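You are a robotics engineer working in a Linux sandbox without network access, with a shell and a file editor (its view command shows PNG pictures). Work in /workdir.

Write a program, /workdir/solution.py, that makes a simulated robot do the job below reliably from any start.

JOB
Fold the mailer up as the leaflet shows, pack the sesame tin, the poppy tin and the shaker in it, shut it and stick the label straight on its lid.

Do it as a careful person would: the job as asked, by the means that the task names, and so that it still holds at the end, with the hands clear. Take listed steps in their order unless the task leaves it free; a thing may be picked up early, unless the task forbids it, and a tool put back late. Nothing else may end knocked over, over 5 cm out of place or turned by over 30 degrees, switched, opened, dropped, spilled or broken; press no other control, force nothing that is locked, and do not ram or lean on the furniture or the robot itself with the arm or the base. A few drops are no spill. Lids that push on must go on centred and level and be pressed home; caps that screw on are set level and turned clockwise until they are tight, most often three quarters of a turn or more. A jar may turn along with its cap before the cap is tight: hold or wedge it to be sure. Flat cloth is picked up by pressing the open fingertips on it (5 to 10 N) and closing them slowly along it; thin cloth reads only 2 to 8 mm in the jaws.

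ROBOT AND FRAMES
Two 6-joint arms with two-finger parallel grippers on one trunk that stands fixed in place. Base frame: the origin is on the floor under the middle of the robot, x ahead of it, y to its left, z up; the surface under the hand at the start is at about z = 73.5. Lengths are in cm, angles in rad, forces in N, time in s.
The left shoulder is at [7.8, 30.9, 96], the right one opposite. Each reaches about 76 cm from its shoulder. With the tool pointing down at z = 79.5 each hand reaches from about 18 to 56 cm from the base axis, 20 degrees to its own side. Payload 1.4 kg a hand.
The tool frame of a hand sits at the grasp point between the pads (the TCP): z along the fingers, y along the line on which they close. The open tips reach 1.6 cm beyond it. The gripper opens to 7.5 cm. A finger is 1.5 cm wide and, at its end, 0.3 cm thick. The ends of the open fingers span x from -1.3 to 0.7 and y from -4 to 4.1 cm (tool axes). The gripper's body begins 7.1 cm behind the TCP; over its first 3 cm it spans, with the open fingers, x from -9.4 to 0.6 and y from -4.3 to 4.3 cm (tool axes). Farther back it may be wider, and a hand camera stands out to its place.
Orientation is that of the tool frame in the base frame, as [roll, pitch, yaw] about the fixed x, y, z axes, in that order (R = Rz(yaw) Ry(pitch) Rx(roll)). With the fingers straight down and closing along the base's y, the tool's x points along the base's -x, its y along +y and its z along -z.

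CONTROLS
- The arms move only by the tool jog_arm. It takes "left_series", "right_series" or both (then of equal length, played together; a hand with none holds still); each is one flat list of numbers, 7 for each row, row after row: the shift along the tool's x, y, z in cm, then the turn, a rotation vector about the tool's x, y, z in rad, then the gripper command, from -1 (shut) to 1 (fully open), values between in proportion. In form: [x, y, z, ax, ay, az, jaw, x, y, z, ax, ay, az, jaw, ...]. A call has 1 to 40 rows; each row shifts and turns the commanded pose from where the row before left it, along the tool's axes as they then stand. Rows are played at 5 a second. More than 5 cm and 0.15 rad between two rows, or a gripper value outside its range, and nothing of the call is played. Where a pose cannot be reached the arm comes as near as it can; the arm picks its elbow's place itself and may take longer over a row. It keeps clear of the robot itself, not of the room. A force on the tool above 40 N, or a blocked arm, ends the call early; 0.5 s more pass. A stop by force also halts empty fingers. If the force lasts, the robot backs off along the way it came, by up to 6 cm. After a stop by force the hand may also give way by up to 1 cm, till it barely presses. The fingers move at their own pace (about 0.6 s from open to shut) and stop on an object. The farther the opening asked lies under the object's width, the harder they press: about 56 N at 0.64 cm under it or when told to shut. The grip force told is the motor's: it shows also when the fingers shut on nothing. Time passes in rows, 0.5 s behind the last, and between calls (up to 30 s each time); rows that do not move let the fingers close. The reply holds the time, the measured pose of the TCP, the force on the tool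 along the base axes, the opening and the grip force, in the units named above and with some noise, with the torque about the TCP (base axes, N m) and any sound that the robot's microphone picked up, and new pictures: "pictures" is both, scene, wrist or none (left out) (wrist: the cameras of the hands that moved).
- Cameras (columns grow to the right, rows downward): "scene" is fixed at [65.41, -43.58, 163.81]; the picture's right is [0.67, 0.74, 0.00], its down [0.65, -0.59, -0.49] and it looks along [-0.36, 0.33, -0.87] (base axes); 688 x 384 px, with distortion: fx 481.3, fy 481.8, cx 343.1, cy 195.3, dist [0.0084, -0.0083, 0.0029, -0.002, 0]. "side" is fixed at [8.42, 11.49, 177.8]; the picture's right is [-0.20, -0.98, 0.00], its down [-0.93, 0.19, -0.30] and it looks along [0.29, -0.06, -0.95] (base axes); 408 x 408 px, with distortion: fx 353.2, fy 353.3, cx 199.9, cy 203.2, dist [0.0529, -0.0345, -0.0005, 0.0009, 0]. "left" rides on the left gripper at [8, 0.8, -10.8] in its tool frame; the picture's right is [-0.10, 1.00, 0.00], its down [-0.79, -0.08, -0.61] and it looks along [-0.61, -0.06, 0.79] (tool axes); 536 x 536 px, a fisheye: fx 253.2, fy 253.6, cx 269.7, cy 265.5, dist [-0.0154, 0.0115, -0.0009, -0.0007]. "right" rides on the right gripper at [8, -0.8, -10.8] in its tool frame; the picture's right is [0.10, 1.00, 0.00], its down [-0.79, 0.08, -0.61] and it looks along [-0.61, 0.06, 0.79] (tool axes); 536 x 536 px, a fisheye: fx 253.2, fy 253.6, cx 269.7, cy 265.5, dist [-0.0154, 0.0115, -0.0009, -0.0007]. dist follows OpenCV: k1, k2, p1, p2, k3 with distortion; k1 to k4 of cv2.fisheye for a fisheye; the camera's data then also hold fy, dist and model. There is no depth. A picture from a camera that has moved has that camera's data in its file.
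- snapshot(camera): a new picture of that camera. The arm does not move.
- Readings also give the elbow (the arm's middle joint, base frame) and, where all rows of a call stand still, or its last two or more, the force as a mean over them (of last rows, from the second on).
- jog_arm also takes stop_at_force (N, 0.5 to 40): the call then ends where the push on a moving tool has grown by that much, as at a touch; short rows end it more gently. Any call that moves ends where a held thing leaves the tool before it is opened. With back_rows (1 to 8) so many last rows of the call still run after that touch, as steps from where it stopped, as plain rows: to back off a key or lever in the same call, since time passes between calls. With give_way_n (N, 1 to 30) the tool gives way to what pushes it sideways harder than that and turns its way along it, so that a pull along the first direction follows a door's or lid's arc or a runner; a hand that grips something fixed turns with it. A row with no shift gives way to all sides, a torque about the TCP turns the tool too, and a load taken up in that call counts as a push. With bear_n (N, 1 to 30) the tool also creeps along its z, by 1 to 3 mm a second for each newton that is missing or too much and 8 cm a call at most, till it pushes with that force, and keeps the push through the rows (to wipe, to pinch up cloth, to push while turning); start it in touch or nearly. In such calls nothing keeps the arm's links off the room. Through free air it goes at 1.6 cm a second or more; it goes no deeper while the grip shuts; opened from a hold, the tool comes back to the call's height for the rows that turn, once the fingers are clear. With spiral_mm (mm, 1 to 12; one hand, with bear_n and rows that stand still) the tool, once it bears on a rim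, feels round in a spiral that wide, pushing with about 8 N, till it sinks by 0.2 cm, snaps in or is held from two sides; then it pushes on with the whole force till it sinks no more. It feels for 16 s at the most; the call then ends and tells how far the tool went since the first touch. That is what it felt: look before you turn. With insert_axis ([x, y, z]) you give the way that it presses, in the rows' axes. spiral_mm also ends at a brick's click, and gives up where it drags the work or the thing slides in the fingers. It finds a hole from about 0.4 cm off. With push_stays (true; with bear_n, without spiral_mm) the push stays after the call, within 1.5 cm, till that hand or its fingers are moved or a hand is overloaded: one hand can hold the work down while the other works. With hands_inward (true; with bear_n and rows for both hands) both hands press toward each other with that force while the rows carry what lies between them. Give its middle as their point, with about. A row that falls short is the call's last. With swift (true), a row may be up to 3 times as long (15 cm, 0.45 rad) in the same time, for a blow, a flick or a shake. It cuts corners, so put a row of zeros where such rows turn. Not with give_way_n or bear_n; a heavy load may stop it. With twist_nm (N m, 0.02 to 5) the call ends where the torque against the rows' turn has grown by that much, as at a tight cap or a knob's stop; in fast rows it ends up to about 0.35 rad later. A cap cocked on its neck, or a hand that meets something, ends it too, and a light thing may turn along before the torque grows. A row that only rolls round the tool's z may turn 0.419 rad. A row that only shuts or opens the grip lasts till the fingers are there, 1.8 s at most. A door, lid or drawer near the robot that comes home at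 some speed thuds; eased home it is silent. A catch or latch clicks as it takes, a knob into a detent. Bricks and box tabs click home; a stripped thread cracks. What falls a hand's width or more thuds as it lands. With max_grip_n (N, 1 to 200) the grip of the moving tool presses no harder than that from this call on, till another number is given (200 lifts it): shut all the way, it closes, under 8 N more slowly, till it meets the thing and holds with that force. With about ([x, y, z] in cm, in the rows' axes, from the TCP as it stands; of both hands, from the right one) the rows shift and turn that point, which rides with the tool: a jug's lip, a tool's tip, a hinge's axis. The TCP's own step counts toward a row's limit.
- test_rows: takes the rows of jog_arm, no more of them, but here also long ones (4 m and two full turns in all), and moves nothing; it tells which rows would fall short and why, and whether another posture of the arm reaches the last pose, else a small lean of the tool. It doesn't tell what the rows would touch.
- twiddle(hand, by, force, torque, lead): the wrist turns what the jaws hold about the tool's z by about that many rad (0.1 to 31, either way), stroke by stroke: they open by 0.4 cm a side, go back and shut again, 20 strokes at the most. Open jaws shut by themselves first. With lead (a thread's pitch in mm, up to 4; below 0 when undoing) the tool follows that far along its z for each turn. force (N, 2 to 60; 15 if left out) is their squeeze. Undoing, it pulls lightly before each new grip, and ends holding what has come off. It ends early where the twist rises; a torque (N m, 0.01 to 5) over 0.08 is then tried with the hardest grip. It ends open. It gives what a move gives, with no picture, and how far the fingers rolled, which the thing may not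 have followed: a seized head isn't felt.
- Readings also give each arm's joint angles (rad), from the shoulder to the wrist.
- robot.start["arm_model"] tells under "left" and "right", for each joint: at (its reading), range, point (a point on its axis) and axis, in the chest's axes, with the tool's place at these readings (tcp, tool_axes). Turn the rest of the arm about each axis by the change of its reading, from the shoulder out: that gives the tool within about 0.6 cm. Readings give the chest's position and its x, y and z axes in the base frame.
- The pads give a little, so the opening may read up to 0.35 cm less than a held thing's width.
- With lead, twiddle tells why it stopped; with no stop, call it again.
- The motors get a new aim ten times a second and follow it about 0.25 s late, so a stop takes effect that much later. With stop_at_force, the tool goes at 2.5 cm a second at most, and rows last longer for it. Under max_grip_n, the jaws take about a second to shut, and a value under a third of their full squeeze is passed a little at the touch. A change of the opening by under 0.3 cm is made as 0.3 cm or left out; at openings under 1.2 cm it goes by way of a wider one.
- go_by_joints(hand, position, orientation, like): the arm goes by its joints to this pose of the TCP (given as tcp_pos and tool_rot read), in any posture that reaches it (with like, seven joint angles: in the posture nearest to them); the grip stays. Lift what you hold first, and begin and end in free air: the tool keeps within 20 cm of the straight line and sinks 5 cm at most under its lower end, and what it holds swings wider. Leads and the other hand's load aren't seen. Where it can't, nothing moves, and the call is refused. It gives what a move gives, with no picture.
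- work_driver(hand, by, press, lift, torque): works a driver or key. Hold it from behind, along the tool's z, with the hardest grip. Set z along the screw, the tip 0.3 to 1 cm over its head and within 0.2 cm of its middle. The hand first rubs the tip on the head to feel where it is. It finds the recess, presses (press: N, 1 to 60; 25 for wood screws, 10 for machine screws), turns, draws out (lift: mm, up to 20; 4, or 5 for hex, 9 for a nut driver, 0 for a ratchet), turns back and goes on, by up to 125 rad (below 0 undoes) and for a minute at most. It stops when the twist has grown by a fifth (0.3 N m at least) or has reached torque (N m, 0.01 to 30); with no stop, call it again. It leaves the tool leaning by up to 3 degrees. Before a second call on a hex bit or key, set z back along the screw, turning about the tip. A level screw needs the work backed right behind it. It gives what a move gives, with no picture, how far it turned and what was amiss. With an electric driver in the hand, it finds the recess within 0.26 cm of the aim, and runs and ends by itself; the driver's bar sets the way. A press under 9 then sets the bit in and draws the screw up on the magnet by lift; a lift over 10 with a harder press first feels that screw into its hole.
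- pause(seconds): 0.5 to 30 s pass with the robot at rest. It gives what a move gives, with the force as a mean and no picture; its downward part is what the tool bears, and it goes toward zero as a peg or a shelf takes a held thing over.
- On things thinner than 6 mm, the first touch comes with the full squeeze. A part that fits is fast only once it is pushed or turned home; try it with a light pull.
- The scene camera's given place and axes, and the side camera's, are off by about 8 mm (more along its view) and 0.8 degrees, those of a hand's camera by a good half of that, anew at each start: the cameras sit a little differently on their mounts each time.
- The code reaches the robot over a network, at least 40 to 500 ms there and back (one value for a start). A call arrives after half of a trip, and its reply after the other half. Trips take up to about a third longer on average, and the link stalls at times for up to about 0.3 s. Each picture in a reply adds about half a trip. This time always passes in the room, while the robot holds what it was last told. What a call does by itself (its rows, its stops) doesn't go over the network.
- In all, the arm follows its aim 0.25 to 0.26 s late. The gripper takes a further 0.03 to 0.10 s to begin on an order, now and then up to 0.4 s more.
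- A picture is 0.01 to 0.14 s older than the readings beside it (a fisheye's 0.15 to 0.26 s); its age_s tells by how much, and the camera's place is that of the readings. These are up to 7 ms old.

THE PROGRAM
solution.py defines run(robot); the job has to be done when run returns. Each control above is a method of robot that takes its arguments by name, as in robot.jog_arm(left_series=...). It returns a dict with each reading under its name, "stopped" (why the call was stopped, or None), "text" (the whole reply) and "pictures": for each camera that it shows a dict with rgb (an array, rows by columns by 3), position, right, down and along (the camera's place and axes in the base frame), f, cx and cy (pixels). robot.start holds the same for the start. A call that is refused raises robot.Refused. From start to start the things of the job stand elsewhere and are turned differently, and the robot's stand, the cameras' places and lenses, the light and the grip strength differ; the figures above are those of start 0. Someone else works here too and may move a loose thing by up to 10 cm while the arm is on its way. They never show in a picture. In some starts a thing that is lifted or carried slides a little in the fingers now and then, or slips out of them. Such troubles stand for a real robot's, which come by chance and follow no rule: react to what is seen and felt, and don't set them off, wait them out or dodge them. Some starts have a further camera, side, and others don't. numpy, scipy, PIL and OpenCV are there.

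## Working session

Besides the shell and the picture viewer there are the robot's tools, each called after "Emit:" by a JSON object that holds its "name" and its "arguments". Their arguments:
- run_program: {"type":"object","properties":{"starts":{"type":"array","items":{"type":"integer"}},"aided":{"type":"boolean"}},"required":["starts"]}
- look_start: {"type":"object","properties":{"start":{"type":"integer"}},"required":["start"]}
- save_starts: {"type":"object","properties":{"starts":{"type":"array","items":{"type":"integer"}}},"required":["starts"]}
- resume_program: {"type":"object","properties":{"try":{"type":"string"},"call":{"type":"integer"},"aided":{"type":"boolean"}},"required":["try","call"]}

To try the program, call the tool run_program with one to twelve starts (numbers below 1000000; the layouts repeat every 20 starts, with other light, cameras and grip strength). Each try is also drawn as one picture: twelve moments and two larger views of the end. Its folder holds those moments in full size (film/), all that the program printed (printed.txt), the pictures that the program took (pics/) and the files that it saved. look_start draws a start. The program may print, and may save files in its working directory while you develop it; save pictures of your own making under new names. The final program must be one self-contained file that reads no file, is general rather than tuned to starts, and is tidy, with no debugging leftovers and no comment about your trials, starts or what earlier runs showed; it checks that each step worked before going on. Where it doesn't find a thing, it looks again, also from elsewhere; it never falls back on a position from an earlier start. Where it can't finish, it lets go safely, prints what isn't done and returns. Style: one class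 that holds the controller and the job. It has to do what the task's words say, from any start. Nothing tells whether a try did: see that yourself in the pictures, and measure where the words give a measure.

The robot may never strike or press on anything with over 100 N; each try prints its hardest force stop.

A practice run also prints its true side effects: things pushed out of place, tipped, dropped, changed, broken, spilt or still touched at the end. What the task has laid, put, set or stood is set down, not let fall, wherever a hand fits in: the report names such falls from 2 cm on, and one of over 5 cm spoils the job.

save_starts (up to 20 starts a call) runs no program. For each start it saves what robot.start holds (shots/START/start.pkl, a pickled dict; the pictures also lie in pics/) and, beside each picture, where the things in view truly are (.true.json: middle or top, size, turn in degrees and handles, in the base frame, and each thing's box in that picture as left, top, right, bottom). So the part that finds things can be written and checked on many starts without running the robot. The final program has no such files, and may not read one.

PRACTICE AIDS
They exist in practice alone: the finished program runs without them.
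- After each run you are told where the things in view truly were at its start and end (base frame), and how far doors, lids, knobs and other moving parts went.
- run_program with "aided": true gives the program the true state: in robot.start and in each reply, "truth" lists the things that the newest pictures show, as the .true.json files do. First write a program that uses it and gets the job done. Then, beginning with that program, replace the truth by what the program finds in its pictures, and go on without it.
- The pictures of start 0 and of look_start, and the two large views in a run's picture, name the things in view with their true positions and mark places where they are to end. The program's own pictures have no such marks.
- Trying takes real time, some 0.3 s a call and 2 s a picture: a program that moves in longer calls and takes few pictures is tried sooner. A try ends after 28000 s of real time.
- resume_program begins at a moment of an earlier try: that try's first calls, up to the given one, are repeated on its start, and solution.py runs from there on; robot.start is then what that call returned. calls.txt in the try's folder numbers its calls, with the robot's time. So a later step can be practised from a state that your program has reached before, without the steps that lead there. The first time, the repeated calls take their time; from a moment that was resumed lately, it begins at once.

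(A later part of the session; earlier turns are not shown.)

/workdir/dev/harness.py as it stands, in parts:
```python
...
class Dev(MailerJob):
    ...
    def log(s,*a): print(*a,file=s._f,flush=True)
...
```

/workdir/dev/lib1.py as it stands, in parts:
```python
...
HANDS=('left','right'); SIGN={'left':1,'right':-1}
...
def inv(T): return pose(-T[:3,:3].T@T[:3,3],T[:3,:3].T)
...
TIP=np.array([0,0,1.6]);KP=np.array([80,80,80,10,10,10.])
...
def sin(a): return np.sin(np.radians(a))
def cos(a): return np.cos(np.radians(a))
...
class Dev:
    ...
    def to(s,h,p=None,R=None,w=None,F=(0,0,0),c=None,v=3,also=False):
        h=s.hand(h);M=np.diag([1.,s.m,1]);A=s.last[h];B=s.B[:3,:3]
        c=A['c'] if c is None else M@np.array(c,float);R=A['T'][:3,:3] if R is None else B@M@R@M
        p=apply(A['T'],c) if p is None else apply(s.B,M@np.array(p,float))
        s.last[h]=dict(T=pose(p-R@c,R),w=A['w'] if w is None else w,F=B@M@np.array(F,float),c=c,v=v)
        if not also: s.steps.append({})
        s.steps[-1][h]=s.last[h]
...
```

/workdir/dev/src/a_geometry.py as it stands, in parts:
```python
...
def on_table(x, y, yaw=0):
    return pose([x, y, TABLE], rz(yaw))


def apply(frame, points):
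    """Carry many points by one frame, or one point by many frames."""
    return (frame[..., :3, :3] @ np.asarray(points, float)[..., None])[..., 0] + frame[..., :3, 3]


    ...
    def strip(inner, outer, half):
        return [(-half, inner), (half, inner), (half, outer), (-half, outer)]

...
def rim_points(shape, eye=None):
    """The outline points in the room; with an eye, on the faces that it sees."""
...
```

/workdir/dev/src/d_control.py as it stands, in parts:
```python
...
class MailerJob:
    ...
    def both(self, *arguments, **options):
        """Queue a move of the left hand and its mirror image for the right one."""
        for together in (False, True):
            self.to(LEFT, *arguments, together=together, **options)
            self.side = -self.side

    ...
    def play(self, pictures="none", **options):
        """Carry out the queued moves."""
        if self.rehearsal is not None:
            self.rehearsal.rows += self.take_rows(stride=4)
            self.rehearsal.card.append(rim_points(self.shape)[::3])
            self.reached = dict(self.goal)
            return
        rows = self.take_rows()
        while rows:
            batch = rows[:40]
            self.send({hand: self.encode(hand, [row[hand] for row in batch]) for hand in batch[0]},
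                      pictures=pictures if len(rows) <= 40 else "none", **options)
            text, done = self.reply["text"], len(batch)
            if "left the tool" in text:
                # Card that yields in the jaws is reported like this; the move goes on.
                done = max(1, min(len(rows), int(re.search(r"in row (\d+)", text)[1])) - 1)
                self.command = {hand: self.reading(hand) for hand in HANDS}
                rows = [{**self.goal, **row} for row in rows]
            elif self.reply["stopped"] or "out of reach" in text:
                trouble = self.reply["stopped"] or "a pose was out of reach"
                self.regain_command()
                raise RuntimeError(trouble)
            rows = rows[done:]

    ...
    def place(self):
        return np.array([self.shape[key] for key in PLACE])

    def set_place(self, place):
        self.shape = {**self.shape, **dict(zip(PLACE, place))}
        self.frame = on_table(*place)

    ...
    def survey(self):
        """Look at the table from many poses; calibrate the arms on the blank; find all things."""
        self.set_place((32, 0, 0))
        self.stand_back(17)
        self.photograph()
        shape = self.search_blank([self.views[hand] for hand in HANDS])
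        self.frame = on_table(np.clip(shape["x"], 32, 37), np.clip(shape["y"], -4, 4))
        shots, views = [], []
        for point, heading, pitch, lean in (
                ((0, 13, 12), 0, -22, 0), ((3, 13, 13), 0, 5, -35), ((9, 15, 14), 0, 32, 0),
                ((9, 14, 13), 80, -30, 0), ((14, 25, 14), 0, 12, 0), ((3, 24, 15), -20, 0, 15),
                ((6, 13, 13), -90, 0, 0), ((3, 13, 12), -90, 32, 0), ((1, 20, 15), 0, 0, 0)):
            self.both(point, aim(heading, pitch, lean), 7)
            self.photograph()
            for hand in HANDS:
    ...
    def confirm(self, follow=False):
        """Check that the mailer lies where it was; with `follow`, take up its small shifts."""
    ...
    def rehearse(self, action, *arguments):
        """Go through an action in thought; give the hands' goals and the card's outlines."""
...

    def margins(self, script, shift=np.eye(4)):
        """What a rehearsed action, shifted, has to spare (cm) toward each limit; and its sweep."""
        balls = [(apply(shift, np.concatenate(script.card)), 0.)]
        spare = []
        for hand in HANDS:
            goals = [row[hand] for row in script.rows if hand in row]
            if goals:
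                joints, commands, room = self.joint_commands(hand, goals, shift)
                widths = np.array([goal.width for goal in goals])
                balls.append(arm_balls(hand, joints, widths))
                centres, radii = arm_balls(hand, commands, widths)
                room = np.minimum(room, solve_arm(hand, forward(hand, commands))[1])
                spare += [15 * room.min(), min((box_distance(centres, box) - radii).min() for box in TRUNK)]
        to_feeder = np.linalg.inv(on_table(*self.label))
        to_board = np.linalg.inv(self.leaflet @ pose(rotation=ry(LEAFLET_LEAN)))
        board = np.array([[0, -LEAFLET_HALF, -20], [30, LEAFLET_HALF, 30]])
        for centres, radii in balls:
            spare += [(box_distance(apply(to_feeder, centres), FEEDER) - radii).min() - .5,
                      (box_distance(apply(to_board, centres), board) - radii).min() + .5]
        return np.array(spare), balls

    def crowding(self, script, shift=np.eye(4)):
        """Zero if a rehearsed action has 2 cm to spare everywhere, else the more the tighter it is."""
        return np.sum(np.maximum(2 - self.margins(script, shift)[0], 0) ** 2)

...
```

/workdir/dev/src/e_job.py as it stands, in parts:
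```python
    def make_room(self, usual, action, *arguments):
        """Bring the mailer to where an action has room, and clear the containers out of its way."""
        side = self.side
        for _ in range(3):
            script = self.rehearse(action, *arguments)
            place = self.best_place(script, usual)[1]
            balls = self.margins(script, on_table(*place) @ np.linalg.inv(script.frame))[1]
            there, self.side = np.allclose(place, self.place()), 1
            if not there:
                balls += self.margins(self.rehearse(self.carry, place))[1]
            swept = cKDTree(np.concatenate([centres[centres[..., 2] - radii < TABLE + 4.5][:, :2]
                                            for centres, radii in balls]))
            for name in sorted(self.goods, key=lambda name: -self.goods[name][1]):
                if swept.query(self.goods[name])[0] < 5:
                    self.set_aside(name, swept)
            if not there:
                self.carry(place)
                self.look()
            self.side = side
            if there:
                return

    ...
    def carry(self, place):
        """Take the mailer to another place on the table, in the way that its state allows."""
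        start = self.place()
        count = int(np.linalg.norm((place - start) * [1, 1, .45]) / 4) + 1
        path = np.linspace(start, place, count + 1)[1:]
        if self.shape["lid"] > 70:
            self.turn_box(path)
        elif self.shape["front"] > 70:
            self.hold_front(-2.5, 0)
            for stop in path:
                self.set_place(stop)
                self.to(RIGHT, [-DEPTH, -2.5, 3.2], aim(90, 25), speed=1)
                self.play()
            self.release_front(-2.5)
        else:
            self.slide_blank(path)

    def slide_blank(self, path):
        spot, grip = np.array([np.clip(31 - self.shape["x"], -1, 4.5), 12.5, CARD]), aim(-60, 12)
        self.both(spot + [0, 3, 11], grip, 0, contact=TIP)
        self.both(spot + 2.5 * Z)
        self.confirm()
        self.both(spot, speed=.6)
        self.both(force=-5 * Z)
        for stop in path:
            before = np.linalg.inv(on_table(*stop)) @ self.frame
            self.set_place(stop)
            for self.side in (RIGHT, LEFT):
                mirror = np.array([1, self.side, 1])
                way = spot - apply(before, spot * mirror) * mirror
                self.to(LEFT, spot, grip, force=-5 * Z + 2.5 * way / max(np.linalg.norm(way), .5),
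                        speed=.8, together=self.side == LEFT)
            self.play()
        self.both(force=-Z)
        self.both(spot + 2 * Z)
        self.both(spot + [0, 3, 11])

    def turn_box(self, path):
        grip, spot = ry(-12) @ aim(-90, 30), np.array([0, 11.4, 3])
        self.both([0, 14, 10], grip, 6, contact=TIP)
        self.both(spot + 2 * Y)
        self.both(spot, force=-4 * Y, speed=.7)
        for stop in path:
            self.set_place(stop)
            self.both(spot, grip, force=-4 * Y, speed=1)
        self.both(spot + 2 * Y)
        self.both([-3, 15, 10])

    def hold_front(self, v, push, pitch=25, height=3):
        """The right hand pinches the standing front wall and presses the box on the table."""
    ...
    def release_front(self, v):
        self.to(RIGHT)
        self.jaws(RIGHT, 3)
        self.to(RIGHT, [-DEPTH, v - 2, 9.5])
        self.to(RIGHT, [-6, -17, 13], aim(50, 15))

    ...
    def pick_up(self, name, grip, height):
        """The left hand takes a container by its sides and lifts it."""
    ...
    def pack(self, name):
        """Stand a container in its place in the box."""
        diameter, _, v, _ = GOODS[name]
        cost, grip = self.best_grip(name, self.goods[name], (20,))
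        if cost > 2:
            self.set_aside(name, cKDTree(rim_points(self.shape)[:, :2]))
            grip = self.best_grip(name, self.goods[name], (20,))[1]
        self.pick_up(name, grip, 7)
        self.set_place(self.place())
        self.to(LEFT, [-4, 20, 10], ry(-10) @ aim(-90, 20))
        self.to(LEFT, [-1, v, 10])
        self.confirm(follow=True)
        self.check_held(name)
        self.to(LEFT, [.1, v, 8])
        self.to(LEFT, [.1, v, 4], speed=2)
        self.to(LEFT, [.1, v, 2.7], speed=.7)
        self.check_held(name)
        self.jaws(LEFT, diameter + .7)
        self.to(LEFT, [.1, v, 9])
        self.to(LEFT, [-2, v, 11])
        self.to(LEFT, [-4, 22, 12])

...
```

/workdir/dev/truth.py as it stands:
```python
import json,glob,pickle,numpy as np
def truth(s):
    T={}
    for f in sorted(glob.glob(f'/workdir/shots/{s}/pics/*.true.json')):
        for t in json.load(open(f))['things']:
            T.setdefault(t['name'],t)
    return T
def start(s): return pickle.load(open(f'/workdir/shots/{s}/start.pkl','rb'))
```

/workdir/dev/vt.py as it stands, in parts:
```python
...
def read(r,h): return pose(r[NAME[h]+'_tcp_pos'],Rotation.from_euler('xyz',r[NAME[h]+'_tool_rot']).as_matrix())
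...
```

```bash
        super().send(series,**k);s.n+=1;r=s.reply
        tag=[f.name for f in traceback.extract_stack() if f.name not in('send','play','photograph')][-1]
        extra=[l.replace('out of reach, approached as far as the arm can','SHORT')[:110] for l in r['text'].split('\n') if l and not l.startswith(('left_','right_','chest','time','stops so')) and 'allow' not in l]
        o=[]
        for h in series:
            g=s.reached[h];I=np.linalg.inv(s.frame);p=apply(I@s.true_pose(h),g.contact);o+=[NAME[h][0],p,'e',p-apply(I@g.tool,g.contact),'w',round(r[NAME[h]+'_width'],1)]
        s.log(s.n,tag,*(['!!']+extra if extra else []),*o,*s.note(r))
    def photograph(s):
        super().photograph()
        if s.rehearsal is None: s._keep.append(dict(n=s.n,shape=dict(s.shape),tr=dict(s.tr),fresh=s.fresh,pose={k:v.pose for k,v in s.views.items()},cmd=dict(s.command),reply={**s.reply,'pictures':{k:{**p,'rgb':cv2.imencode('.jpg',p['rgb'],[1,97])[1]} for k,p in s.reply['pictures'].items()}}))
    def measure(s,spread,guesses=({},)):
        f=super().measure(spread,guesses);s._keep[-1].update(fit=f.shape,spread=spread,guesses=guesses);p=np.array([f.shape[k] for k in PLACE])
        s.log('  SEE',f.points,round(f.share,2),p,*(['err',p-s.tr['M'][:3]] if 'M' in s.fresh else []),*[f"{SH.get(k,k)}={f.shape[k]:.0f}~{f.doubt[k]:.0f}/{s.tr.get(SH.get(k),'')}{'' if SH.get(k) in s.fresh else '?'}" for k in spread]);return f
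    def best_place(s,script,usual):
        c,p=super().best_place(script,usual);s.log('  PLACE',p,round(c,1),np.minimum(9,s.margins(script,on_table(*p)@np.linalg.inv(script.frame))[0]));return c,p
    def survey(s):
        super().survey();s.log('  CAL',s.errors[1],s.errors[-1]);s.log('  FOUND',s.place(),*s.goods.values(),s.label,s.leaflet[:2,3],round(bearing(s.leaflet[:,0])),s.scene_pose is not None,'TRUE',*[s.tr.get(k,())[:n] for k,n in(('M',3),('sesame',2),('poppyt',2),('shaker',2),('label',4))])
    def guarded(s,what,action,*a):
        def act(*a):
            try: action(*a);s.play()
            except RuntimeError as e: s.log('  FAIL',what,e);raise
        return super().guarded(what,act,*a)
    def run(s):
        try:
            S=s.steps()
            while s.k<min(len(S),UNTIL):
                step,*a=S[s.k];s._mem[s.n]=pickle.dumps({k:v for k,v in s.__dict__.items() if k[0]!='_' and k not in('robot','reply','views')})
                s.log('==',s.k,a[0] if a else step.__name__,'call',s.n,'t',round(s.reply['time']),round(time.time()-s._t));step(*a);s.k+=1
            s.log('== END',s.n,round(s.reply['time']),round(time.time()-s._t))
        except RuntimeError as e: s.log('== GAVE UP',e)
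        except Exception: s.log('== CRASH',traceback.format_exc()[-1500:])
        finally: pickle.dump(s._keep,open('keep.pkl','wb'));pickle.dump(s._mem,open('mem.pkl','wb'))
def run(robot):
    d=Dev(robot)
    if RESUME: d.__dict__.update(pickle.loads(zlib.decompress(base64.b64decode(RESUME))))
    d.run()
RESUME=None;UNTIL=99
E
python3 - <<'E'
p='src/c_finders.py';s=open(p).read()
s=s.replace('''def map_table(views, step=.5):
    """A function that tells for points whether bare table (or flat card) was seen there."""
    grid = plane(WORK_AREA, 0, step)
    votes = sum(pick((abs(view.warmth - 1.4 * view.magenta) < .14) & (view.light > .5),
                     project(view, grid)) for view in views)
    return lambda points: pick(votes > 1.5, (points[..., 1::-1] - grid[0, 0, 1::-1]) / step)


def find_leaflet(bare):''','''def map_table(views):
    """A map of the work area that tells where bare table (or flat card) was seen."""
    grid = plane(WORK_AREA, 0, MAP_STEP)
    return sum(pick((abs(view.warmth - 1.4 * view.magenta) < .14) & (view.light > .5),
                    project(view, grid)) for view in views) > 1.5


def is_bare(table, points):
    """The map's values at a 2-D array of points."""
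    return pick(table, (points[..., 1::-1] - WORK_AREA[2::-2]) / MAP_STEP)


def find_leaflet(table):''').replace('return bare(apply(frames','return is_bare(table, apply(frames').replace('WORK_AREA = (10, 88, -58, 66)','WORK_AREA, MAP_STEP = (10, 88, -58, 66), .5')
open(p,'w').write(s)
for p in('src/d_control.py','src/e_job.py'):
    s=open(p).read().replace('self.bare(','is_bare(self.table, ').replace('self.bare','self.table');open(p,'w').write(s)
E
cat > mk.sh <<'E'
#!/bin/bash
# mk.sh [until] [run call] : build the practice solution.py;  mk.sh final : the plain one
cd /workdir/dev; cat src/*.py > ../solution.py; [ "$1" = final ] && exit
cat harness.py >> ../solution.py; echo "UNTIL=${1:-99}" >> ../solution.py
[ -n "$2" ] && python3 -c "
import pickle,base64,glob,zlib
print('RESUME=',base64.b64encode(zlib.compress(pickle.load(open(glob.glob('../runs/$2*/mem.pkl')[0],'rb'))[$3])))" >> ../solution.py
python3 -m py_compile ../solution.py
E
cat > dry2.py <<'E'
"""dry run of the planner and all steps with a perfect robot and perfect eyes: dry2.py starts..."""
import sys,os,glob,time
exec(''.join(open(f).read() for f in sorted(glob.glob('/workdir/dev/src/*.py'))))
from truth import start,truth
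np.set_printoptions(precision=1,suppress=True,linewidth=220)
LEAF={0:(62.5,-6,-2),1:(58.5,-7,3),2:(73,0,0),3:(67,3,0),4:(58.5,10,7),5:(64.5,-5.7,2),6:(60,-7,0),7:(63,-17,0),8:(66,0,-3),9:(61,-12,0),10:(63,-9,-2),11:(61,4,0),12:(65,-5,2),13:(60.5,4,0),14:(59.5,-7,-7),15:(69.5,8,0),16:(66.5,-12,0),17:(73,10,0),18:(67.5,-18,-2),19:(65,-1,0)}
EDGE={2:25,17:24,10:19,19:19,8:19,3:19,5:19,12:19,15:19}
class R:
    def __init__(s,n): s.start=start(n);s.r={**s.start,'text':'click','stopped':None}
class D(MailerJob):
    def send(s,series,**k):
        s.reply=s.robot.r;s.n+=1;s.t+=.7+.2*len(next(iter(series.values())))
    def true_pose(s,h): return s.reached[h].tool if hasattr(s,'reached') else super().true_pose(h)
    def take_rows(s,stride=1):
        rows=super().take_rows(stride)
        if s.rehearsal is None and rows: s.rows+=[{**s.reached,**r} for r in rows];s.card.append(rim_points(s.shape))
        return rows
    def photograph(s): s.play();s.views={1:0,-1:0}
    def require(s,c,t):
        if 'spot' in t: assert c
    def find_goods(s,v,n): return n
    def find_feeder(s,v): return True
    def measure(s,spread,guesses=({},)): return SimpleNamespace(shape={**s.shape,**guesses[0]},points=999,share=1)
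    def set_aside(s,n,w): super().set_aside(n,w);s.notes.append(n[:3]+str(s.goods[n]))
    def carry(s,p):
        super().carry(p)
        if s.rehearsal is None: s.notes.append('->'+str(p))
    def search_blank(s,v): return s.true
    def fit_loosely(s,v,sh): return None
    def setup(s,n):
        T=truth(n);m=T['mailer'];s.true={**FLAT,'x':m['centre'][0],'y':m['centre'][1],'yaw':m['yaw']+90};s.n=s.t=0
        s.goods={k:np.array(T[k]['centre'][:2]) for k in GOODS};s.label=np.array([*T['label']['centre'][:2],T['label']['yaw']+90]);s.leaflet=on_table(*LEAF[n])
        g=plane(WORK_AREA,0,MAP_STEP);s.table=(g[...,0]>EDGE.get(n,15))&(g[...,1]<55)
    def survey(s):
        s.photograph=lambda:(s.play(),setattr(s,'views',{h:SimpleNamespace() for h in HANDS}))
        try: super().survey()
        except Exception: pass
        s.shape=s.true;s.set_place(s.place())
def one(n,verbose):
    d=D(R(n));d.setup(n);t0=time.time();out=[]
    for step,*a in d.steps():
        d.rows=[];d.card=[];d.notes=[];step(*a);d.play()
        if not d.rows: continue
        sp,B=d.margins(SimpleNamespace(rows=d.rows,card=d.card[-1:] if step==d.survey else d.card))
        hh=(np.linalg.norm(B[1][0][:,:,None]-B[2][0][:,None],axis=-1)-B[1][1][:,None]-B[2][1]).min()
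        w=[f'{k}:{v:.1f}' for k,v in zip('lJ lT rJ rT cF cL lF lL rF rL HH'.split(),[*sp,hh]) if v<LIM]
        if w or verbose: out.append(' '.join([(a[0] if a else step.__name__).replace(' the ',' ').replace(' a ',' '),*(d.notes if verbose else []),*w]))
    print(n,f'calls {d.n} t {d.t:.0f} cpu {time.time()-t0:.0f}',('\n  ' if verbose else ' | ').join(['']+out),flush=True)
LIM=float(os.environ.get('LIM',1))
if __name__=='__main__':
    from multiprocessing import Pool
    A=[int(x) for x in sys.argv[1:]] or range(20);Pool(2).starmap(one,[(n,len(A)<3) for n in A],1)
E
export OMP_NUM_THREADS=1; python3 dry2.py 16 11
```

```text
16 calls 133 t 549 cpu 12 
  survey
  fold back ear
  fold back ear
  raise walls pop[55.5 49.5] ->[33.  5.  0.]
  crease front wall sha[45.  49.5] ->[37.  2.  0.] HH:-0.6
  fold front ears
  lift side flap
  lift side flap
  roll side wall ->[42.  8.  0.]
  roll side wall
  pack_all ses[34.5 49.5]
  crease lid
  shut lid
  stick_label rF:0.5
  look
11 calls 147 t 582 cpu 17 
  survey cF:-1.6
  fold back ear ->[30.  4.  0.]
  fold back ear pop[43.5 49.5] ses[55.5 49.5] ->[31. 11.  3.]
  raise walls ->[31.  4. -3.]
  crease front wall ->[35.   7.  -7.5] HH:-0.6
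  fold front ears
  lift side flap
  lift side flap
  roll side wall ->[42.   9.5 -4.5] cF:0.4
  roll side wall ->[43. 14.  9.]
  pack_all
  crease lid ->[41.  6.  0.]
  shut lid
  stick_label rF:0.5
  look
```

```bash
cd /workdir/dev; export OMP_NUM_THREADS=1; LIM=0.45 python3 dry2.py | sed 's/calls.*cpu [0-9]*//; s/ | crease front wall HH:-0.6//' | sort -n
```

```text
0   | stick_label rF:0.4
1   | survey cF:-1.2 cL:-1.3 | pack_all lJ:-1.0 | stick_label rF:0.4
2   | survey lJ:-0.7 | fold back ear cF:-1.4 | stick_label rF:0.4
3   | stick_label rF:0.4
4   | survey cF:0.2 cL:-0.3 | raise walls lT:0.4 | stick_label rT:0.3 rF:0.4
5  
6   | stick_label rT:0.3 rF:0.4
7   | fold back ear rT:-1.7
8   | raise walls rT:0.2
9   | fold back ear rT:-3.5 | stick_label rT:-1.1 rF:0.4
10   | fold back ear cF:-0.6 cL:-0.3 | stick_label rF:0.4
11   | survey cF:-1.6 | roll side wall cF:0.4
12   | fold back ear rT:-3.3 cF:-0.2
13   | fold back ear rT:-0.9 | stick_label rF:0.4
14   | survey cF:0.2 cL:0.2 | fold back ear rT:0.2
15   | survey rJ:0.4
16  
17   | survey cF:-1.4
18   | fold back ear lT:-1.1 cF:-0.6
19   | survey rJ:-0.7 cF:-1.6 | fold back ear cF:0.3 cL:-0.6 | roll side wall cF:0.3
```

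```bash
cd /workdir/dev; cat > ed.py <<'E'
import glob
def sub(old,new,count=1):
    hits=[p for p in glob.glob('/workdir/dev/src/*.py')+['/workdir/dev/harness.py'] if old in open(p).read()]
    assert len(hits)==1,(hits,old[:80]);s=open(hits[0]).read();assert s.count(old)==count,(s.count(old),old[:80]);open(hits[0],'w').write(s.replace(old,new))
def redef(name,new):
    """replace a function or method"""
    import re
    for p in glob.glob('/workdir/dev/src/*.py'):
        s=open(p).read();m=re.search(r'^( *)def '+name+r'\(',s,re.M)
        if m:
            e=re.search(r'\n\n+ {0,%d}\S'%len(m[1]),s[m.start():]);end=m.start()+e.start() if e else len(s.rstrip())
            open(p,'w').write(s[:m.start()]+new.strip('\n')+s[end:] if new.strip() else s[:m.start()]+s[end:].lstrip('\n'));return
    raise KeyError(name)
E
python3 - <<'E'
from ed import *
redef('slide_blank','''
    def slide_blank(self, path):
        """Two fingertips press on the blank and push it along the table."""
        x, _, yaw = self.place()
        farthest = 9 if max(self.shape["back ear", hand] for hand in HANDS) < 10 else 2
        spots = {hand: np.array([np.clip((30 - x + 12.5 * hand * sin(yaw)) / cos(yaw), -1, farthest),
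                                 12.5 * hand, CARD]) for hand in HANDS}

        def fingertips(offset, push=0, before=np.eye(4), speed=3):
            for hand, spot in spots.items():
                way = spot - apply(before, spot)
                self.to(hand, spot + offset, aim(-60 * hand - self.shape["yaw"], 12), 0, contact=TIP,
                        force=push * (.5 * way / max(np.linalg.norm(way), .5) - Z), speed=speed,
                        together=hand == RIGHT)

        fingertips(11 * Z)
        fingertips(2.5 * Z)
        self.confirm()
        fingertips(0, speed=.6)
        fingertips(0, 5)
        for stop in path:
            before = np.linalg.inv(on_table(*stop)) @ self.frame
            self.set_place(stop)
            fingertips(0, 5, before, .8)
            self.note_card()
        fingertips(0, 1)
        fingertips(11 * Z)
''')
redef('carry','''
    def best_path(self, place):
        """Places along which the mailer gets to another one with most room."""
        start = self.place()
        shares = np.linspace(0, 1, int(np.linalg.norm((place - start) * [1, 1, .45]) / 2.5) + 2)[1:]
        paths = [start + (place - start) * shares[:, None] ** np.array(delays)
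                 for delays in ((1, 1, 1), (2, 1, 1), (1, 1, 2), (2, .7, 2), (1, .7, 3), (3, .7, 1))]
        return min(paths, key=lambda path: round(self.crowding(self.rehearse(self.carry, path)), 1))

    def carry(self, path):
        """Take the mailer along the table, in the way that its state allows."""
        if self.shape["lid"] > 70:
            self.turn_box(path)
        elif self.shape["front"] > 70:
            self.hold_front(-2.5, 0)
            for stop in path:
                self.set_place(stop)
                self.to(RIGHT, [-DEPTH, -2.5, 3.2], aim(90, 25), speed=1)
                self.note_card()
            self.release_front(-2.5)
        else:
            self.slide_blank(path)
''')
sub('''            self.both(spot, grip, force=-4 * Y, speed=1)
''','''            self.both(spot, grip, force=-4 * Y, speed=1)
            self.note_card()
''')
sub('''                balls += self.margins(self.rehearse(self.carry, place))[1]
''','''                path = self.best_path(place)
                balls += self.margins(self.rehearse(self.carry, path))[1]
''')
sub('self.carry(place)','self.carry(path)')
sub('''            if self.rehearsal is not None:
                self.rehearsal.card.append(apply(self.frame @ rock @ np.linalg.inv(self.frame),
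                                                 rim_points(self.shape)[::3]))
''','''            self.note_card(self.frame @ rock @ np.linalg.inv(self.frame))
''')
sub('''            self.rehearsal.card.append(rim_points(self.shape)[::3])
''','''            self.note_card()
''')
sub('''    def margins(self''','''    def note_card(self, motion=np.eye(4)):
        """In a rehearsal, record where the card is by now."""
        if self.rehearsal is not None:
            self.rehearsal.card.append(apply(motion, rim_points(self.shape)[::3]))

    def margins(self''')
sub('np.clip(shape["x"], 32, 37), np.clip(shape["y"], -4, 4)','np.clip(shape["x"], 32, 34.5), np.clip(shape["y"], -3, 3)')
sub('''        self.pick_up(name, grip, 7)
        self.set_place(self.place())
        self.to(LEFT, [-4, 20, 10], ry(-10) @ aim(-90, 20))
''','''        self.pick_up(name, grip, 7)
        self.put_in(name)

    def put_in(self, name):
        diameter, _, v, _ = GOODS[name]
        self.set_place(self.place())
        self.to(LEFT, [-4, 20, 10], ry(-10) @ aim(-80, 20), contact=-.4 * X)
''')
sub('self.to(LEFT, [-1, v, 10])','self.to(LEFT, [-1, v, 10], ry(-10) @ aim(-90, 20))')
sub('self.to(LEFT, [-4, 22, 12])','self.to(LEFT, [-4, 20, 12], ry(-10) @ aim(-75, 20))')
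sub('''        diameter, _, v, _ = GOODS[name]
        cost, grip''','''        self.make_room((41, 6, 0), self.put_in, name)
        cost, grip''')
E
sed -i "s/s.notes.append('->'+str(p))/s.notes.append('->'+str(p[-1]))/; s/card=d.card\[-1:\] if step==d.survey/card=[rim_points(d.shape)] if step==d.survey/" dry2.py
export OMP_NUM_THREADS=1; LIM=0.3 python3 dry2.py | sed 's/calls.*cpu [0-9]*//; s/ | crease front wall HH:-0.6//' | sort -n | grep '|'
cat > show.sh <<'E'
#!/bin/bash
# show.sh [from-pattern] [rundir-glob]
cd /workdir/runs; for d in ${2:-$(ls | tail -1 | cut -c1-3)}*; do echo "#### $d"; sed -n "/${1:-.}/,\$p" $d/log.txt | grep -E "${G:-.}" | sed 's/  */ /g; s/\[ /[/g; s/ \]/]/g; s/\b0\././g; s/-\. /0 /g' | cut -c1-${W:-260} | head -${N:-200}; done
E
./mk.sh
```

```text
2   | survey cF:-0.4 | fold back ear cF:-0.4
4   | stick_label rT:0.3
6   | stick_label rT:0.3
9   | stick_label rT:-1.1
10   | survey cF:-0.6 cL:-0.3 | fold back ear cF:-0.6 cL:-0.3
12   | survey cF:-0.2 | fold back ear cF:-0.2
18   | survey cF:-0.6 | fold back ear lT:-1.1 cF:-0.6
19   | survey cL:-0.6 | fold back ear cL:-0.6
```

Emit:
{"name": "run_program", "arguments": {"starts": [16], "aided": true}}

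```text
start 16: the program ran to its end; ended at 530 s after 117 calls; force stops 0; side effects: none; picture: runs/060_start16/film.png
truly, at the start (base frame, cm): mailer middle [28.3, -1.7, 73.6], turned -89.0 degrees; sesame tin middle [66.3, 25.2, 74.7], turned -146.0 degrees; mailer inside top [28.7, -1.7, 73.8], turned -89.0 degrees; poppy tin middle [54.9, 18.0, 74.7], turned -46.0 degrees; shaker middle [45.6, 27.9, 75.2], turned 151.0 degrees; label middle [48.3, -29.9, 81.0], turned -102.0 degrees; mailer left inner wall middle [27.8, 18.5, 73.6], turned to 0.0 degrees (shut 90.0, open 0.0); mailer left wall top middle [27.9, 15.3, 73.6], turned to 0.0 degrees (shut 90.0, open 0.0); mailer left back ear middle [36.4, 11.5, 73.6], turned to 0.0 degrees (shut 90.0, open 0.0); mailer left outer wall middle [28.0, 12.1, 73.6], turned to 0.0 degrees (shut 90.0, open 0.0); mailer left lid wing middle [45.0, 10.5, 73.6], turned to 0.0 degrees (shut 90.0, open 0.0); mailer right outer wall middle [28.6, -15.4, 73.6], turned to 0.0 degrees (shut 90.0, open 0.0); mailer right front ear middle [20.2, -14.9, 73.6], turned to -0.0 degrees (shut 90.0, open 0.0); mailer front wall middle [19.8, -1.9, 73.6], turned to -0.0 degrees (shut 90.0, open 0.0); mailer right wall top middle [28.7, -18.7, 73.6], turned to 0.0 degrees (shut 90.0, open 0.0); mailer left front ear middle [19.6, 11.1, 73.6], turned to -0.0 degrees (shut 90.0, open 0.0)
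truly, at the end (base frame, cm): mailer middle [40.9, 6.2, 73.6], turned -90.0 degrees; sesame tin middle [43.6, -0.6, 75.0], turned 169.0 degrees; mailer inside top [41.3, 6.2, 73.8], turned -90.0 degrees; poppy tin middle [41.3, 6.8, 75.0], turned -123.0 degrees; shaker middle [44.8, 49.6, 75.2], turned -179.0 degrees; label middle [48.3, -29.9, 81.0], turned -102.0 degrees; mailer left lid wing middle [46.8, 18.0, 85.0], turned to -1.4 degrees (shut 90.0, open 0.0); mailer right lid wing middle [46.8, -5.6, 85.0], turned to 0.0 degrees (shut 90.0, open 0.0); mailer left wall top middle [40.8, 16.7, 79.5], turned to 81.1 degrees (shut 90.0, open 0.0); mailer right wall top middle [40.9, -4.4, 79.5], turned to 84.6 degrees (shut 90.0, open 0.0); mailer right front ear middle [37.7, -4.4, 76.5], turned to 89.5 degrees (shut 90.0, open 0.0); mailer left front ear middle [37.6, 16.7, 76.5], turned to 89.5 degrees (shut 90.0, open 0.0); mailer left outer wall middle [40.8, 17.0, 76.6], turned to 89.6 degrees (shut 90.0, open 0.0); mailer right outer wall middle [40.9, -4.7, 76.6], turned to 89.5 degrees (shut 90.0, open 0.0); mailer left inner wall middle [40.8, 16.3, 76.7], turned to 98.1 degrees (shut 90.0, open 0.0); mailer right inner wall middle [40.9, -4.0, 76.7], turned to 94.7 degrees (shut 90.0, open 0.0)
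truly, parts that move: mailer left inner wall turns from 90 (shut) to 0 (open) degrees: 0 at the start, 0 to 111.6 on the way, 98.1 at the end; mailer left wall top turns from 90 (shut) to 0 (open) degrees: 0 at the start, 0 to 82.9 on the way, 81.1 at the end; mailer left back ear turns from 90 (shut) to 0 (open) degrees: 0 at the start, 0 to 91.1 on the way, 89.5 at the end; mailer left outer wall turns from 90 (shut) to 0 (open) degrees: 0 at the start, 0 to 90.4 on the way, 89.6 at the end; mailer left lid wing turns from 90 (shut) to 0 (open) degrees: 0 at the start, -1.4 to 0.1 on the way, -1.4 at the end; mailer right outer wall turns from 90 (shut) to 0 (open) degrees: 0 at the start, 0 to 90.5 on the way, 89.5 at the end; mailer right front ear turns from 90 (shut) to 0 (open) degrees: -0 at the start, -12.3 to 172.1 on the way, 89.5 at the end; mailer front wall turns from 90 (shut) to 0 (open) degrees: -0 at the start, -0 to 138.5 on the way, 89.1 at the end
While trying to pack the shaker: the shaker has moved
While trying to pack the shaker: the shaker has moved
While trying to pack the shaker: the shaker has moved
While trying to pack the shaker: the shaker has moved
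While trying to pack the shaker: the shaker has moved
```

```bash
cd /workdir/dev; G='==|!!|^  ' N=70 ./show.sh
```

```text
#### 060_start16
== 0 survey call 0 t 0 0
 CAL [. -.8 .9 -.1 1.8 8.7 . . .1 .3 .4 .4 -.2 .4 -.2 -.1 .1 -.1] [.3 -.8 . .2 .1 .1 . . .1 .4 .4 .4 -.1 .6 -.5 -.2 . -.]
 FOUND [27.7 -1.8 1.6] [65.6 25.6] [54. 18.2] [45. 27.8] [47.9 -29.9 -12.2] [66.8 -12.] -2 True TRUE (28.3, -1.7, 1.0) (66.3, 25.2) (54.9, 18.0) (45.6, 27.9) (48.3, -29.9, 81.0, -12.0)
== 1 fold a back ear call 10 t 33 66
 PLACE [27.7 -1.8 1.6] .0 [9. 7.9 9. 4.5 7.2 9. 9. 9. 9. 9.]
 SEE 355 .95 [27.9 -1.8 1.8] err [-.4 -.1 .8]
 SEE 514 .98 [27.7 -1.8 1.6] err [-.6 -.1 .6] LBE=93~2/91
== 2 fold a back ear call 15 t 59 109
 PLACE [27.7 -1.8 1.6] .0 [9. 4.4 9. 7.9 7.2 9. 9. 9. 1.1 9.]
 SEE 341 .95 [27.9 -1.7 1.7] err [-.4 . .7]
 SEE 537 .98 [27.8 -1.8 1.6] err [-.5 -.1 .6] RBE=92~3/91
== 3 raise the walls call 20 t 82 152
 PLACE [33. 5. .] .0 [2.1 6.1 3.8 4.3 9. 6. 9. 9. 9. 9.]
 SEE 532 .99 [27.7 -1.8 1.5] err [-.6 -.1 .5]
 SEE 441 .93 [27.8 -1.9 1.7] err [-.5 -.2 .7]
 SEE 553 .99 [31.7 2.8 .1] err [-.6 -.1 .1]
 PLACE [31.7 2.8 .1] .0 [2.7 1.7 6.9 3. 9. 7.1 9. 9. 9. 9.]
 SEE 506 .97 [31.8 2.8 .] err [-.5 -.1 .]
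 SEE 390 .95 [32.2 2.5 -.1] err [-1.5 -.1 -.1] tilt=38~0/?
 SEE 532 .98 [32.7 2.5 .4] err [-.6 -.1 .4] BW=44~0/92? FW=53~1/54? tilt=1~0/?
== 4 crease the front wall call 35 t 162 324
 PLACE [35. 4. -4.5] .0 [8.2 2.4 5.9 5.7 9. 9. 9. 9. 9. 9.]
 SEE 528 .97 [32.7 2.5 .5] err [-.6 -.1 .5]
 SEE 379 .92 [32.8 2.4 .6] err [-.5 -.2 .6]
 SEE 502 .97 [34.3 3.3 -2.2] err [-.5 -.1 -.2]
 PLACE [34.3 3.3 -2.2] .0 [9. 1.1 6.1 5.1 9. 9. 9. 9. 9. 9.]
 SEE 444 .95 [34.3 3.4 -2.2] err [-.5 . -.2]
 SEE 195 .46 [36.4 4.1 3.7] err [1.5 -.3 5.7]
 SEE 586 .96 [35.1 3.8 -4.6] err [-.7 -.1 .4] FW=78~1/87? BW=39~0/40?
== 5 fold the front ears call 46 t 217 429
 PLACE [35.1 3.8 -4.6] .0 [5.1 7.6 6.2 4.7 9. 9. 9. 9. 9. 9.]
 SEE 479 .91 [35.2 3.9 -4.5] err [-.6 . .5]
 SEE 456 .92 [34.8 4.1 -4.6] err [-.7 .1 .4]
 SEE 532 .95 [34.2 4. -5.3] err [-.7 -.1 .7] LFE=100~7/103 RFE=90~15/98
== 6 lift a side flap call 53 t 254 511
 PLACE [34.2 4. -5.3] .0 [7.9 7.2 9. 9. 9. 9. 9. 9. 9. 9.]
 SEE 414 .89 [34.4 4. -5.4] err [-.5 -.1 .6]
 SEE 551 .96 [33.8 4.5 -4.9] err [-.6 -.1 .1] LOW=21~1/21 BW=41~0/42?
== 7 lift a side flap call 57 t 276 549
 PLACE [33.8 4.5 -4.9] .0 [9. 9. 6.1 5.6 9. 9. 9. 9. 9. 9.]
 SEE 498 .9 [33.7 4.6 -4.8] err [-.7 0 .2]
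 SEE 456 .81 [33.1 4.4 -5.2] err [-.6 -.1 .8] ROW=19~1/18 BW=41~0/42?
== 8 roll a side wall call 61 t 298 591
 PLACE [42. 8. .] .0 [7.9 4.5 3.1 8. 8.6 9. 9. 9. 9. 9.]
 SEE 443 .81 [33.1 4.6 -5.3] err [-.6 .1 .7]
 SEE 453 .85 [41.5 8.2 -.] err [-.6 -.1 -.]
 PLACE [41.5 8.2 -.] .0 [9. 4.1 3.6 7.6 8.9 9. 9. 9. 9. 9.]
 SEE 404 .8 [41.4 8.3 .5] err [-.7 . .5]
 SEE 336 .77 [40.9 8.1 -.3] err [-.5 -.1 -.3]
69 roll_side_wall !! heard: click, click l [-.6 10.1 .5] e [-.6 -.4 -.5] w .9 LIW=98 LWT=83 M=(41,7.9,0,1)
 SEE 536 .98 [40.7 7.6 -.2] err [-.5 -.2 -.2] LOW=87~1/90 LWT=90~15/82 LIW=90~15/97 BW=85~0/84? FW=88~1/88?
== 9 roll a side wall call 72 t 349 701
 PLACE [42. 10. .] .0 [9. 7.5 9. 4.9 9. 9. 9. 9. 2.4 9.]
 SEE 422 .95 [40.6 7.9 -.1] err [-.6 .1 -.1]
 SEE 539 .99 [41.8 9.9 -.2] err [-.5 -.1 -.2]
 PLACE [41.8 9.9 -.2] .0 [9. 7.4 9. 4.7 9. 9. 9. 9. 2.3 9.]
 SEE 486 .95 [41.8 9.9 -.4] err [-.5 -.1 -.4]
 SEE 428 .97 [41.7 9.8 -.6] err [-.5 -.1 .4]
80 roll_side_wall !! heard: click, click r [-.3 -10.1 .7] e [-.3 .4 -.3] w .9 RIW=95 RWT=86
 SEE 487 .97 [41.6 9.8 -1.8] err [-.5 -.2 -.8] ROW=93~2/90 RWT=90~15/85 RIW=90~15/95 BW=88~0/86? FW=88~1/89?
== 10 pack_all call 83 t 398 786
 PLACE [41.6 9.8 -1.8] .0 [6.3 9. 9. 9. 9. 9. 9. 9. 9. 9.]
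 SEE 495 .96 [45. 11. -21.6] err [-.7 -.1 .4]
 SEE 309 .91 [45.1 11. -21.4] err [-.6 -.1 .6]
91 check_held !! the left forearm leant on something, up to 7 N l [2.7 -6.3 5.4] e [2.6 -.6 2.7] w 5.3 L=2 M=(45.8,11,-22,5) sesame=(45.9,3.8,78.2,18)
92 act !! the left forearm leant on something, up to 8 N l [-4. 20. 12.] e [0 . -.] w 6.0 M=(45.9,10.9,-21,0) sesame=(46.1,3.7,75,0)
 SEE 485 .93 [45.3 10.9 -21.7] err [-.6 0 -.7]
 PLACE [41. 6. .] .0 [9. 8.1 9. 9. 9. 9. 9. 9. 8.4 9.]
 SEE 362 .86 [45.2 10.9 -21.8] err [-.7 . -.8]
 SEE 497 .98 [40.6 5.9 -1.1] err [-.5 -.2 -.1]
```

```bash
cd /workdir/dev; N=52 W=200 ./show.sh '== 10' | grep -v -E 'PLACE|look l'; W=170 ./show.sh | head -11 | cut -d' ' -f1,7-10,17-20
```

```text
#### 060_start16
== 10 pack_all call 83 t 398 786
84 pick_up l [-.1 -.2 7.] e [-.1 -.2 -.] w 7.3 r [-26.4 -35.9 13.9] e [-.3 -.3 -.1] w 7.0 M=(45.7,11.1,-22,0)
85 check_held l [-.1 -.3 6.4] e [-.1 -.3 .] w 5.2 sesame=(66.2,25,79,0)
86 check_held l [-.3 -.1 2.2] e [-.3 -.1 .1] w 5.2 BW=89 sesame=(33.8,49.2,74.7,0)
 SEE 495 .96 [45. 11. -21.6] err [-.7 -.1 .4]
88 pick_up l [-.2 -.3 7.1] e [-.2 -.3 .1] w 7.4 r [5.4 -59.7 14.] e [-.3 -.3 -.] w 7.0
89 check_held l [.1 -.2 9.2] e [.1 -.2 .1] w 5.3 sesame=(33.9,49.6,81.9,0)
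90 confirm l [-1.1 -6. 10.] e [-.1 -.3 -.] w 5.3 r [1.6 -22.4 14.] e [-.2 -.4 .] w 7.0 sesame=(42.2,5.6,82.7,11)
 SEE 309 .91 [45.1 11. -21.4] err [-.6 -.1 .6]
91 check_held !! the left forearm leant on something, up to 7 N l [2.7 -6.3 5.4] e [2.6 -.6 2.7] w 5.3 L=2 M=(45.8,11,-22,5) sesame=(45.9,3.8,78.2,18)
92 act !! the left forearm leant on something, up to 8 N l [-4. 20. 12.] e [0 . -.] w 6.0 M=(45.9,10.9,-21,0) sesame=(46.1,3.7,75,0)
 SEE 485 .93 [45.3 10.9 -21.7] err [-.6 0 -.7]
94 confirm l [-10.8 17.2 13.9] e [-.2 -.3 -.1] w 7.0 r [-6. -5.4 8.6] e [-.3 -.4 .1] w 4.4 L=0
 SEE 362 .86 [45.2 10.9 -21.8] err [-.7 . -.8]
95 hold_front r [-5.9 -2.5 3.2] e [-.2 0 .2] w .2 M=(45.8,10.9,-22,0) sesame=(45.8,3.7,75,0)
 SEE 497 .98 [40.6 5.9 -1.1] err [-.5 -.2 -.1]
97 pick_up l [.1 -.4 6.9] e [.1 -.4 -.1] w 7.3 r [-16.1 -63.3 14.4] e [-.1 -.1 .4] w 7.0
98 check_held l [.2 -.5 9.] e [.2 -.5 -.1] w 5.3 poppyt=(55.2,49.2,81.8,0)
99 confirm l [-1.3 .3 9.8] e [-.3 -.1 -.2] w 5.3 r [-2.3 -20. 14.4] e [-.1 -.1 .4] w 7.0 poppyt=(39.9,6.7,82.6,10)
 SEE 328 .9 [40.6 6. -.4] err [-.5 -.1 .6]
100 check_held l [-.1 .2 2.8] e [-.2 -.2 .1] w 5.2 poppyt=(41.2,6.7,75.5,11)
101 act l [-4.1 19.8 12.] e [-.1 -.2 -.] w 6.0 M=(40.9,6.2,0,0) poppyt=(41.3,6.8,75,0)
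 SEE 493 .99 [40.3 6.1 .1] err [-.6 -.1 .1]
103 pick_up l [-.1 -.3 7.1] e [-.1 -.3 .1] w 7.3 r [-3.5 -60.2 14.4] e [.1 -.1 .4] w 7.0
 FAIL pack the shaker the shaker has moved
104 let_go l [39.6 44.9 84.3] e [. -.3 .1] w 7.3 r [35.7 -14. 93.5] e [-.3 .1 .2] w 7.5
 SEE 497 .98 [40.3 6. -.2] err [-.6 -.2 -.2]
106 pick_up l [0 -.1 7.] e [0 -.1 -.] w 7.3 r [-4.3 -60.6 13.8] e [-.4 -.3 -.2] w 6.9
 FAIL pack the shaker the shaker has moved
107 let_go l [39.5 45.3 84.] e [-.1 -.3 -.1] w 7.3 r [35.2 -14.5 92.7] e [-.1 -.4 .] w 7.5
 SEE 503 .98 [40.3 6. -.2] err [-.6 -.2 -.2]
109 pick_up l [-.2 -.3 6.9] e [-.2 -.3 -.1] w 7.3 r [-4.2 -60.5 13.9] e [-.3 -.3 -.1] w 6.9
 FAIL pack the shaker the shaker has moved
110 let_go l [39.2 44.9 84.] e [-.2 -.3 -.] w 7.3 r [35.4 -14.2 92.9] e [0 . .1] w 7.5
 SEE 499 .98 [40.3 6. -.4] err [-.6 -.2 -.4]
112 pick_up l [0 -.4 7.] e [0 -.4 -.] w 7.3 r [-4.2 -60.6 13.9] e [-.3 -.2 -.1] w 6.9
 FAIL pack the shaker the shaker has moved
113 let_go l [39.5 45.1 84.] e [-.1 -.2 -.1] w 7.3 r [35.1 -14.2 93.] e [-.3 0 .3] w 7.5
####
== 0 0
1 e [-.2 0 -.1] e [-.3 0 -.4]
2 e [-.2 -.1 -.1] e [-.1 -.1 -.2]
3 e [-.2 -.1 -.2] e [-.2 -.1 -.]
4 e [0 -.1 .] e [-.3 0 -.1]
5 e [-.3 -.1 -.2] e [-.3 0 -.2]
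6 e [-.2 -.1 -.1] e [-.1 . -.1]
7 e [-.3 .2 -.1] e [-.3 . -.1]
8 e [-.2 -.1 -.2] e [-.1 . -.1]
9 e [-.3 0 -.1] e [-.3 -.1 -.2]
```

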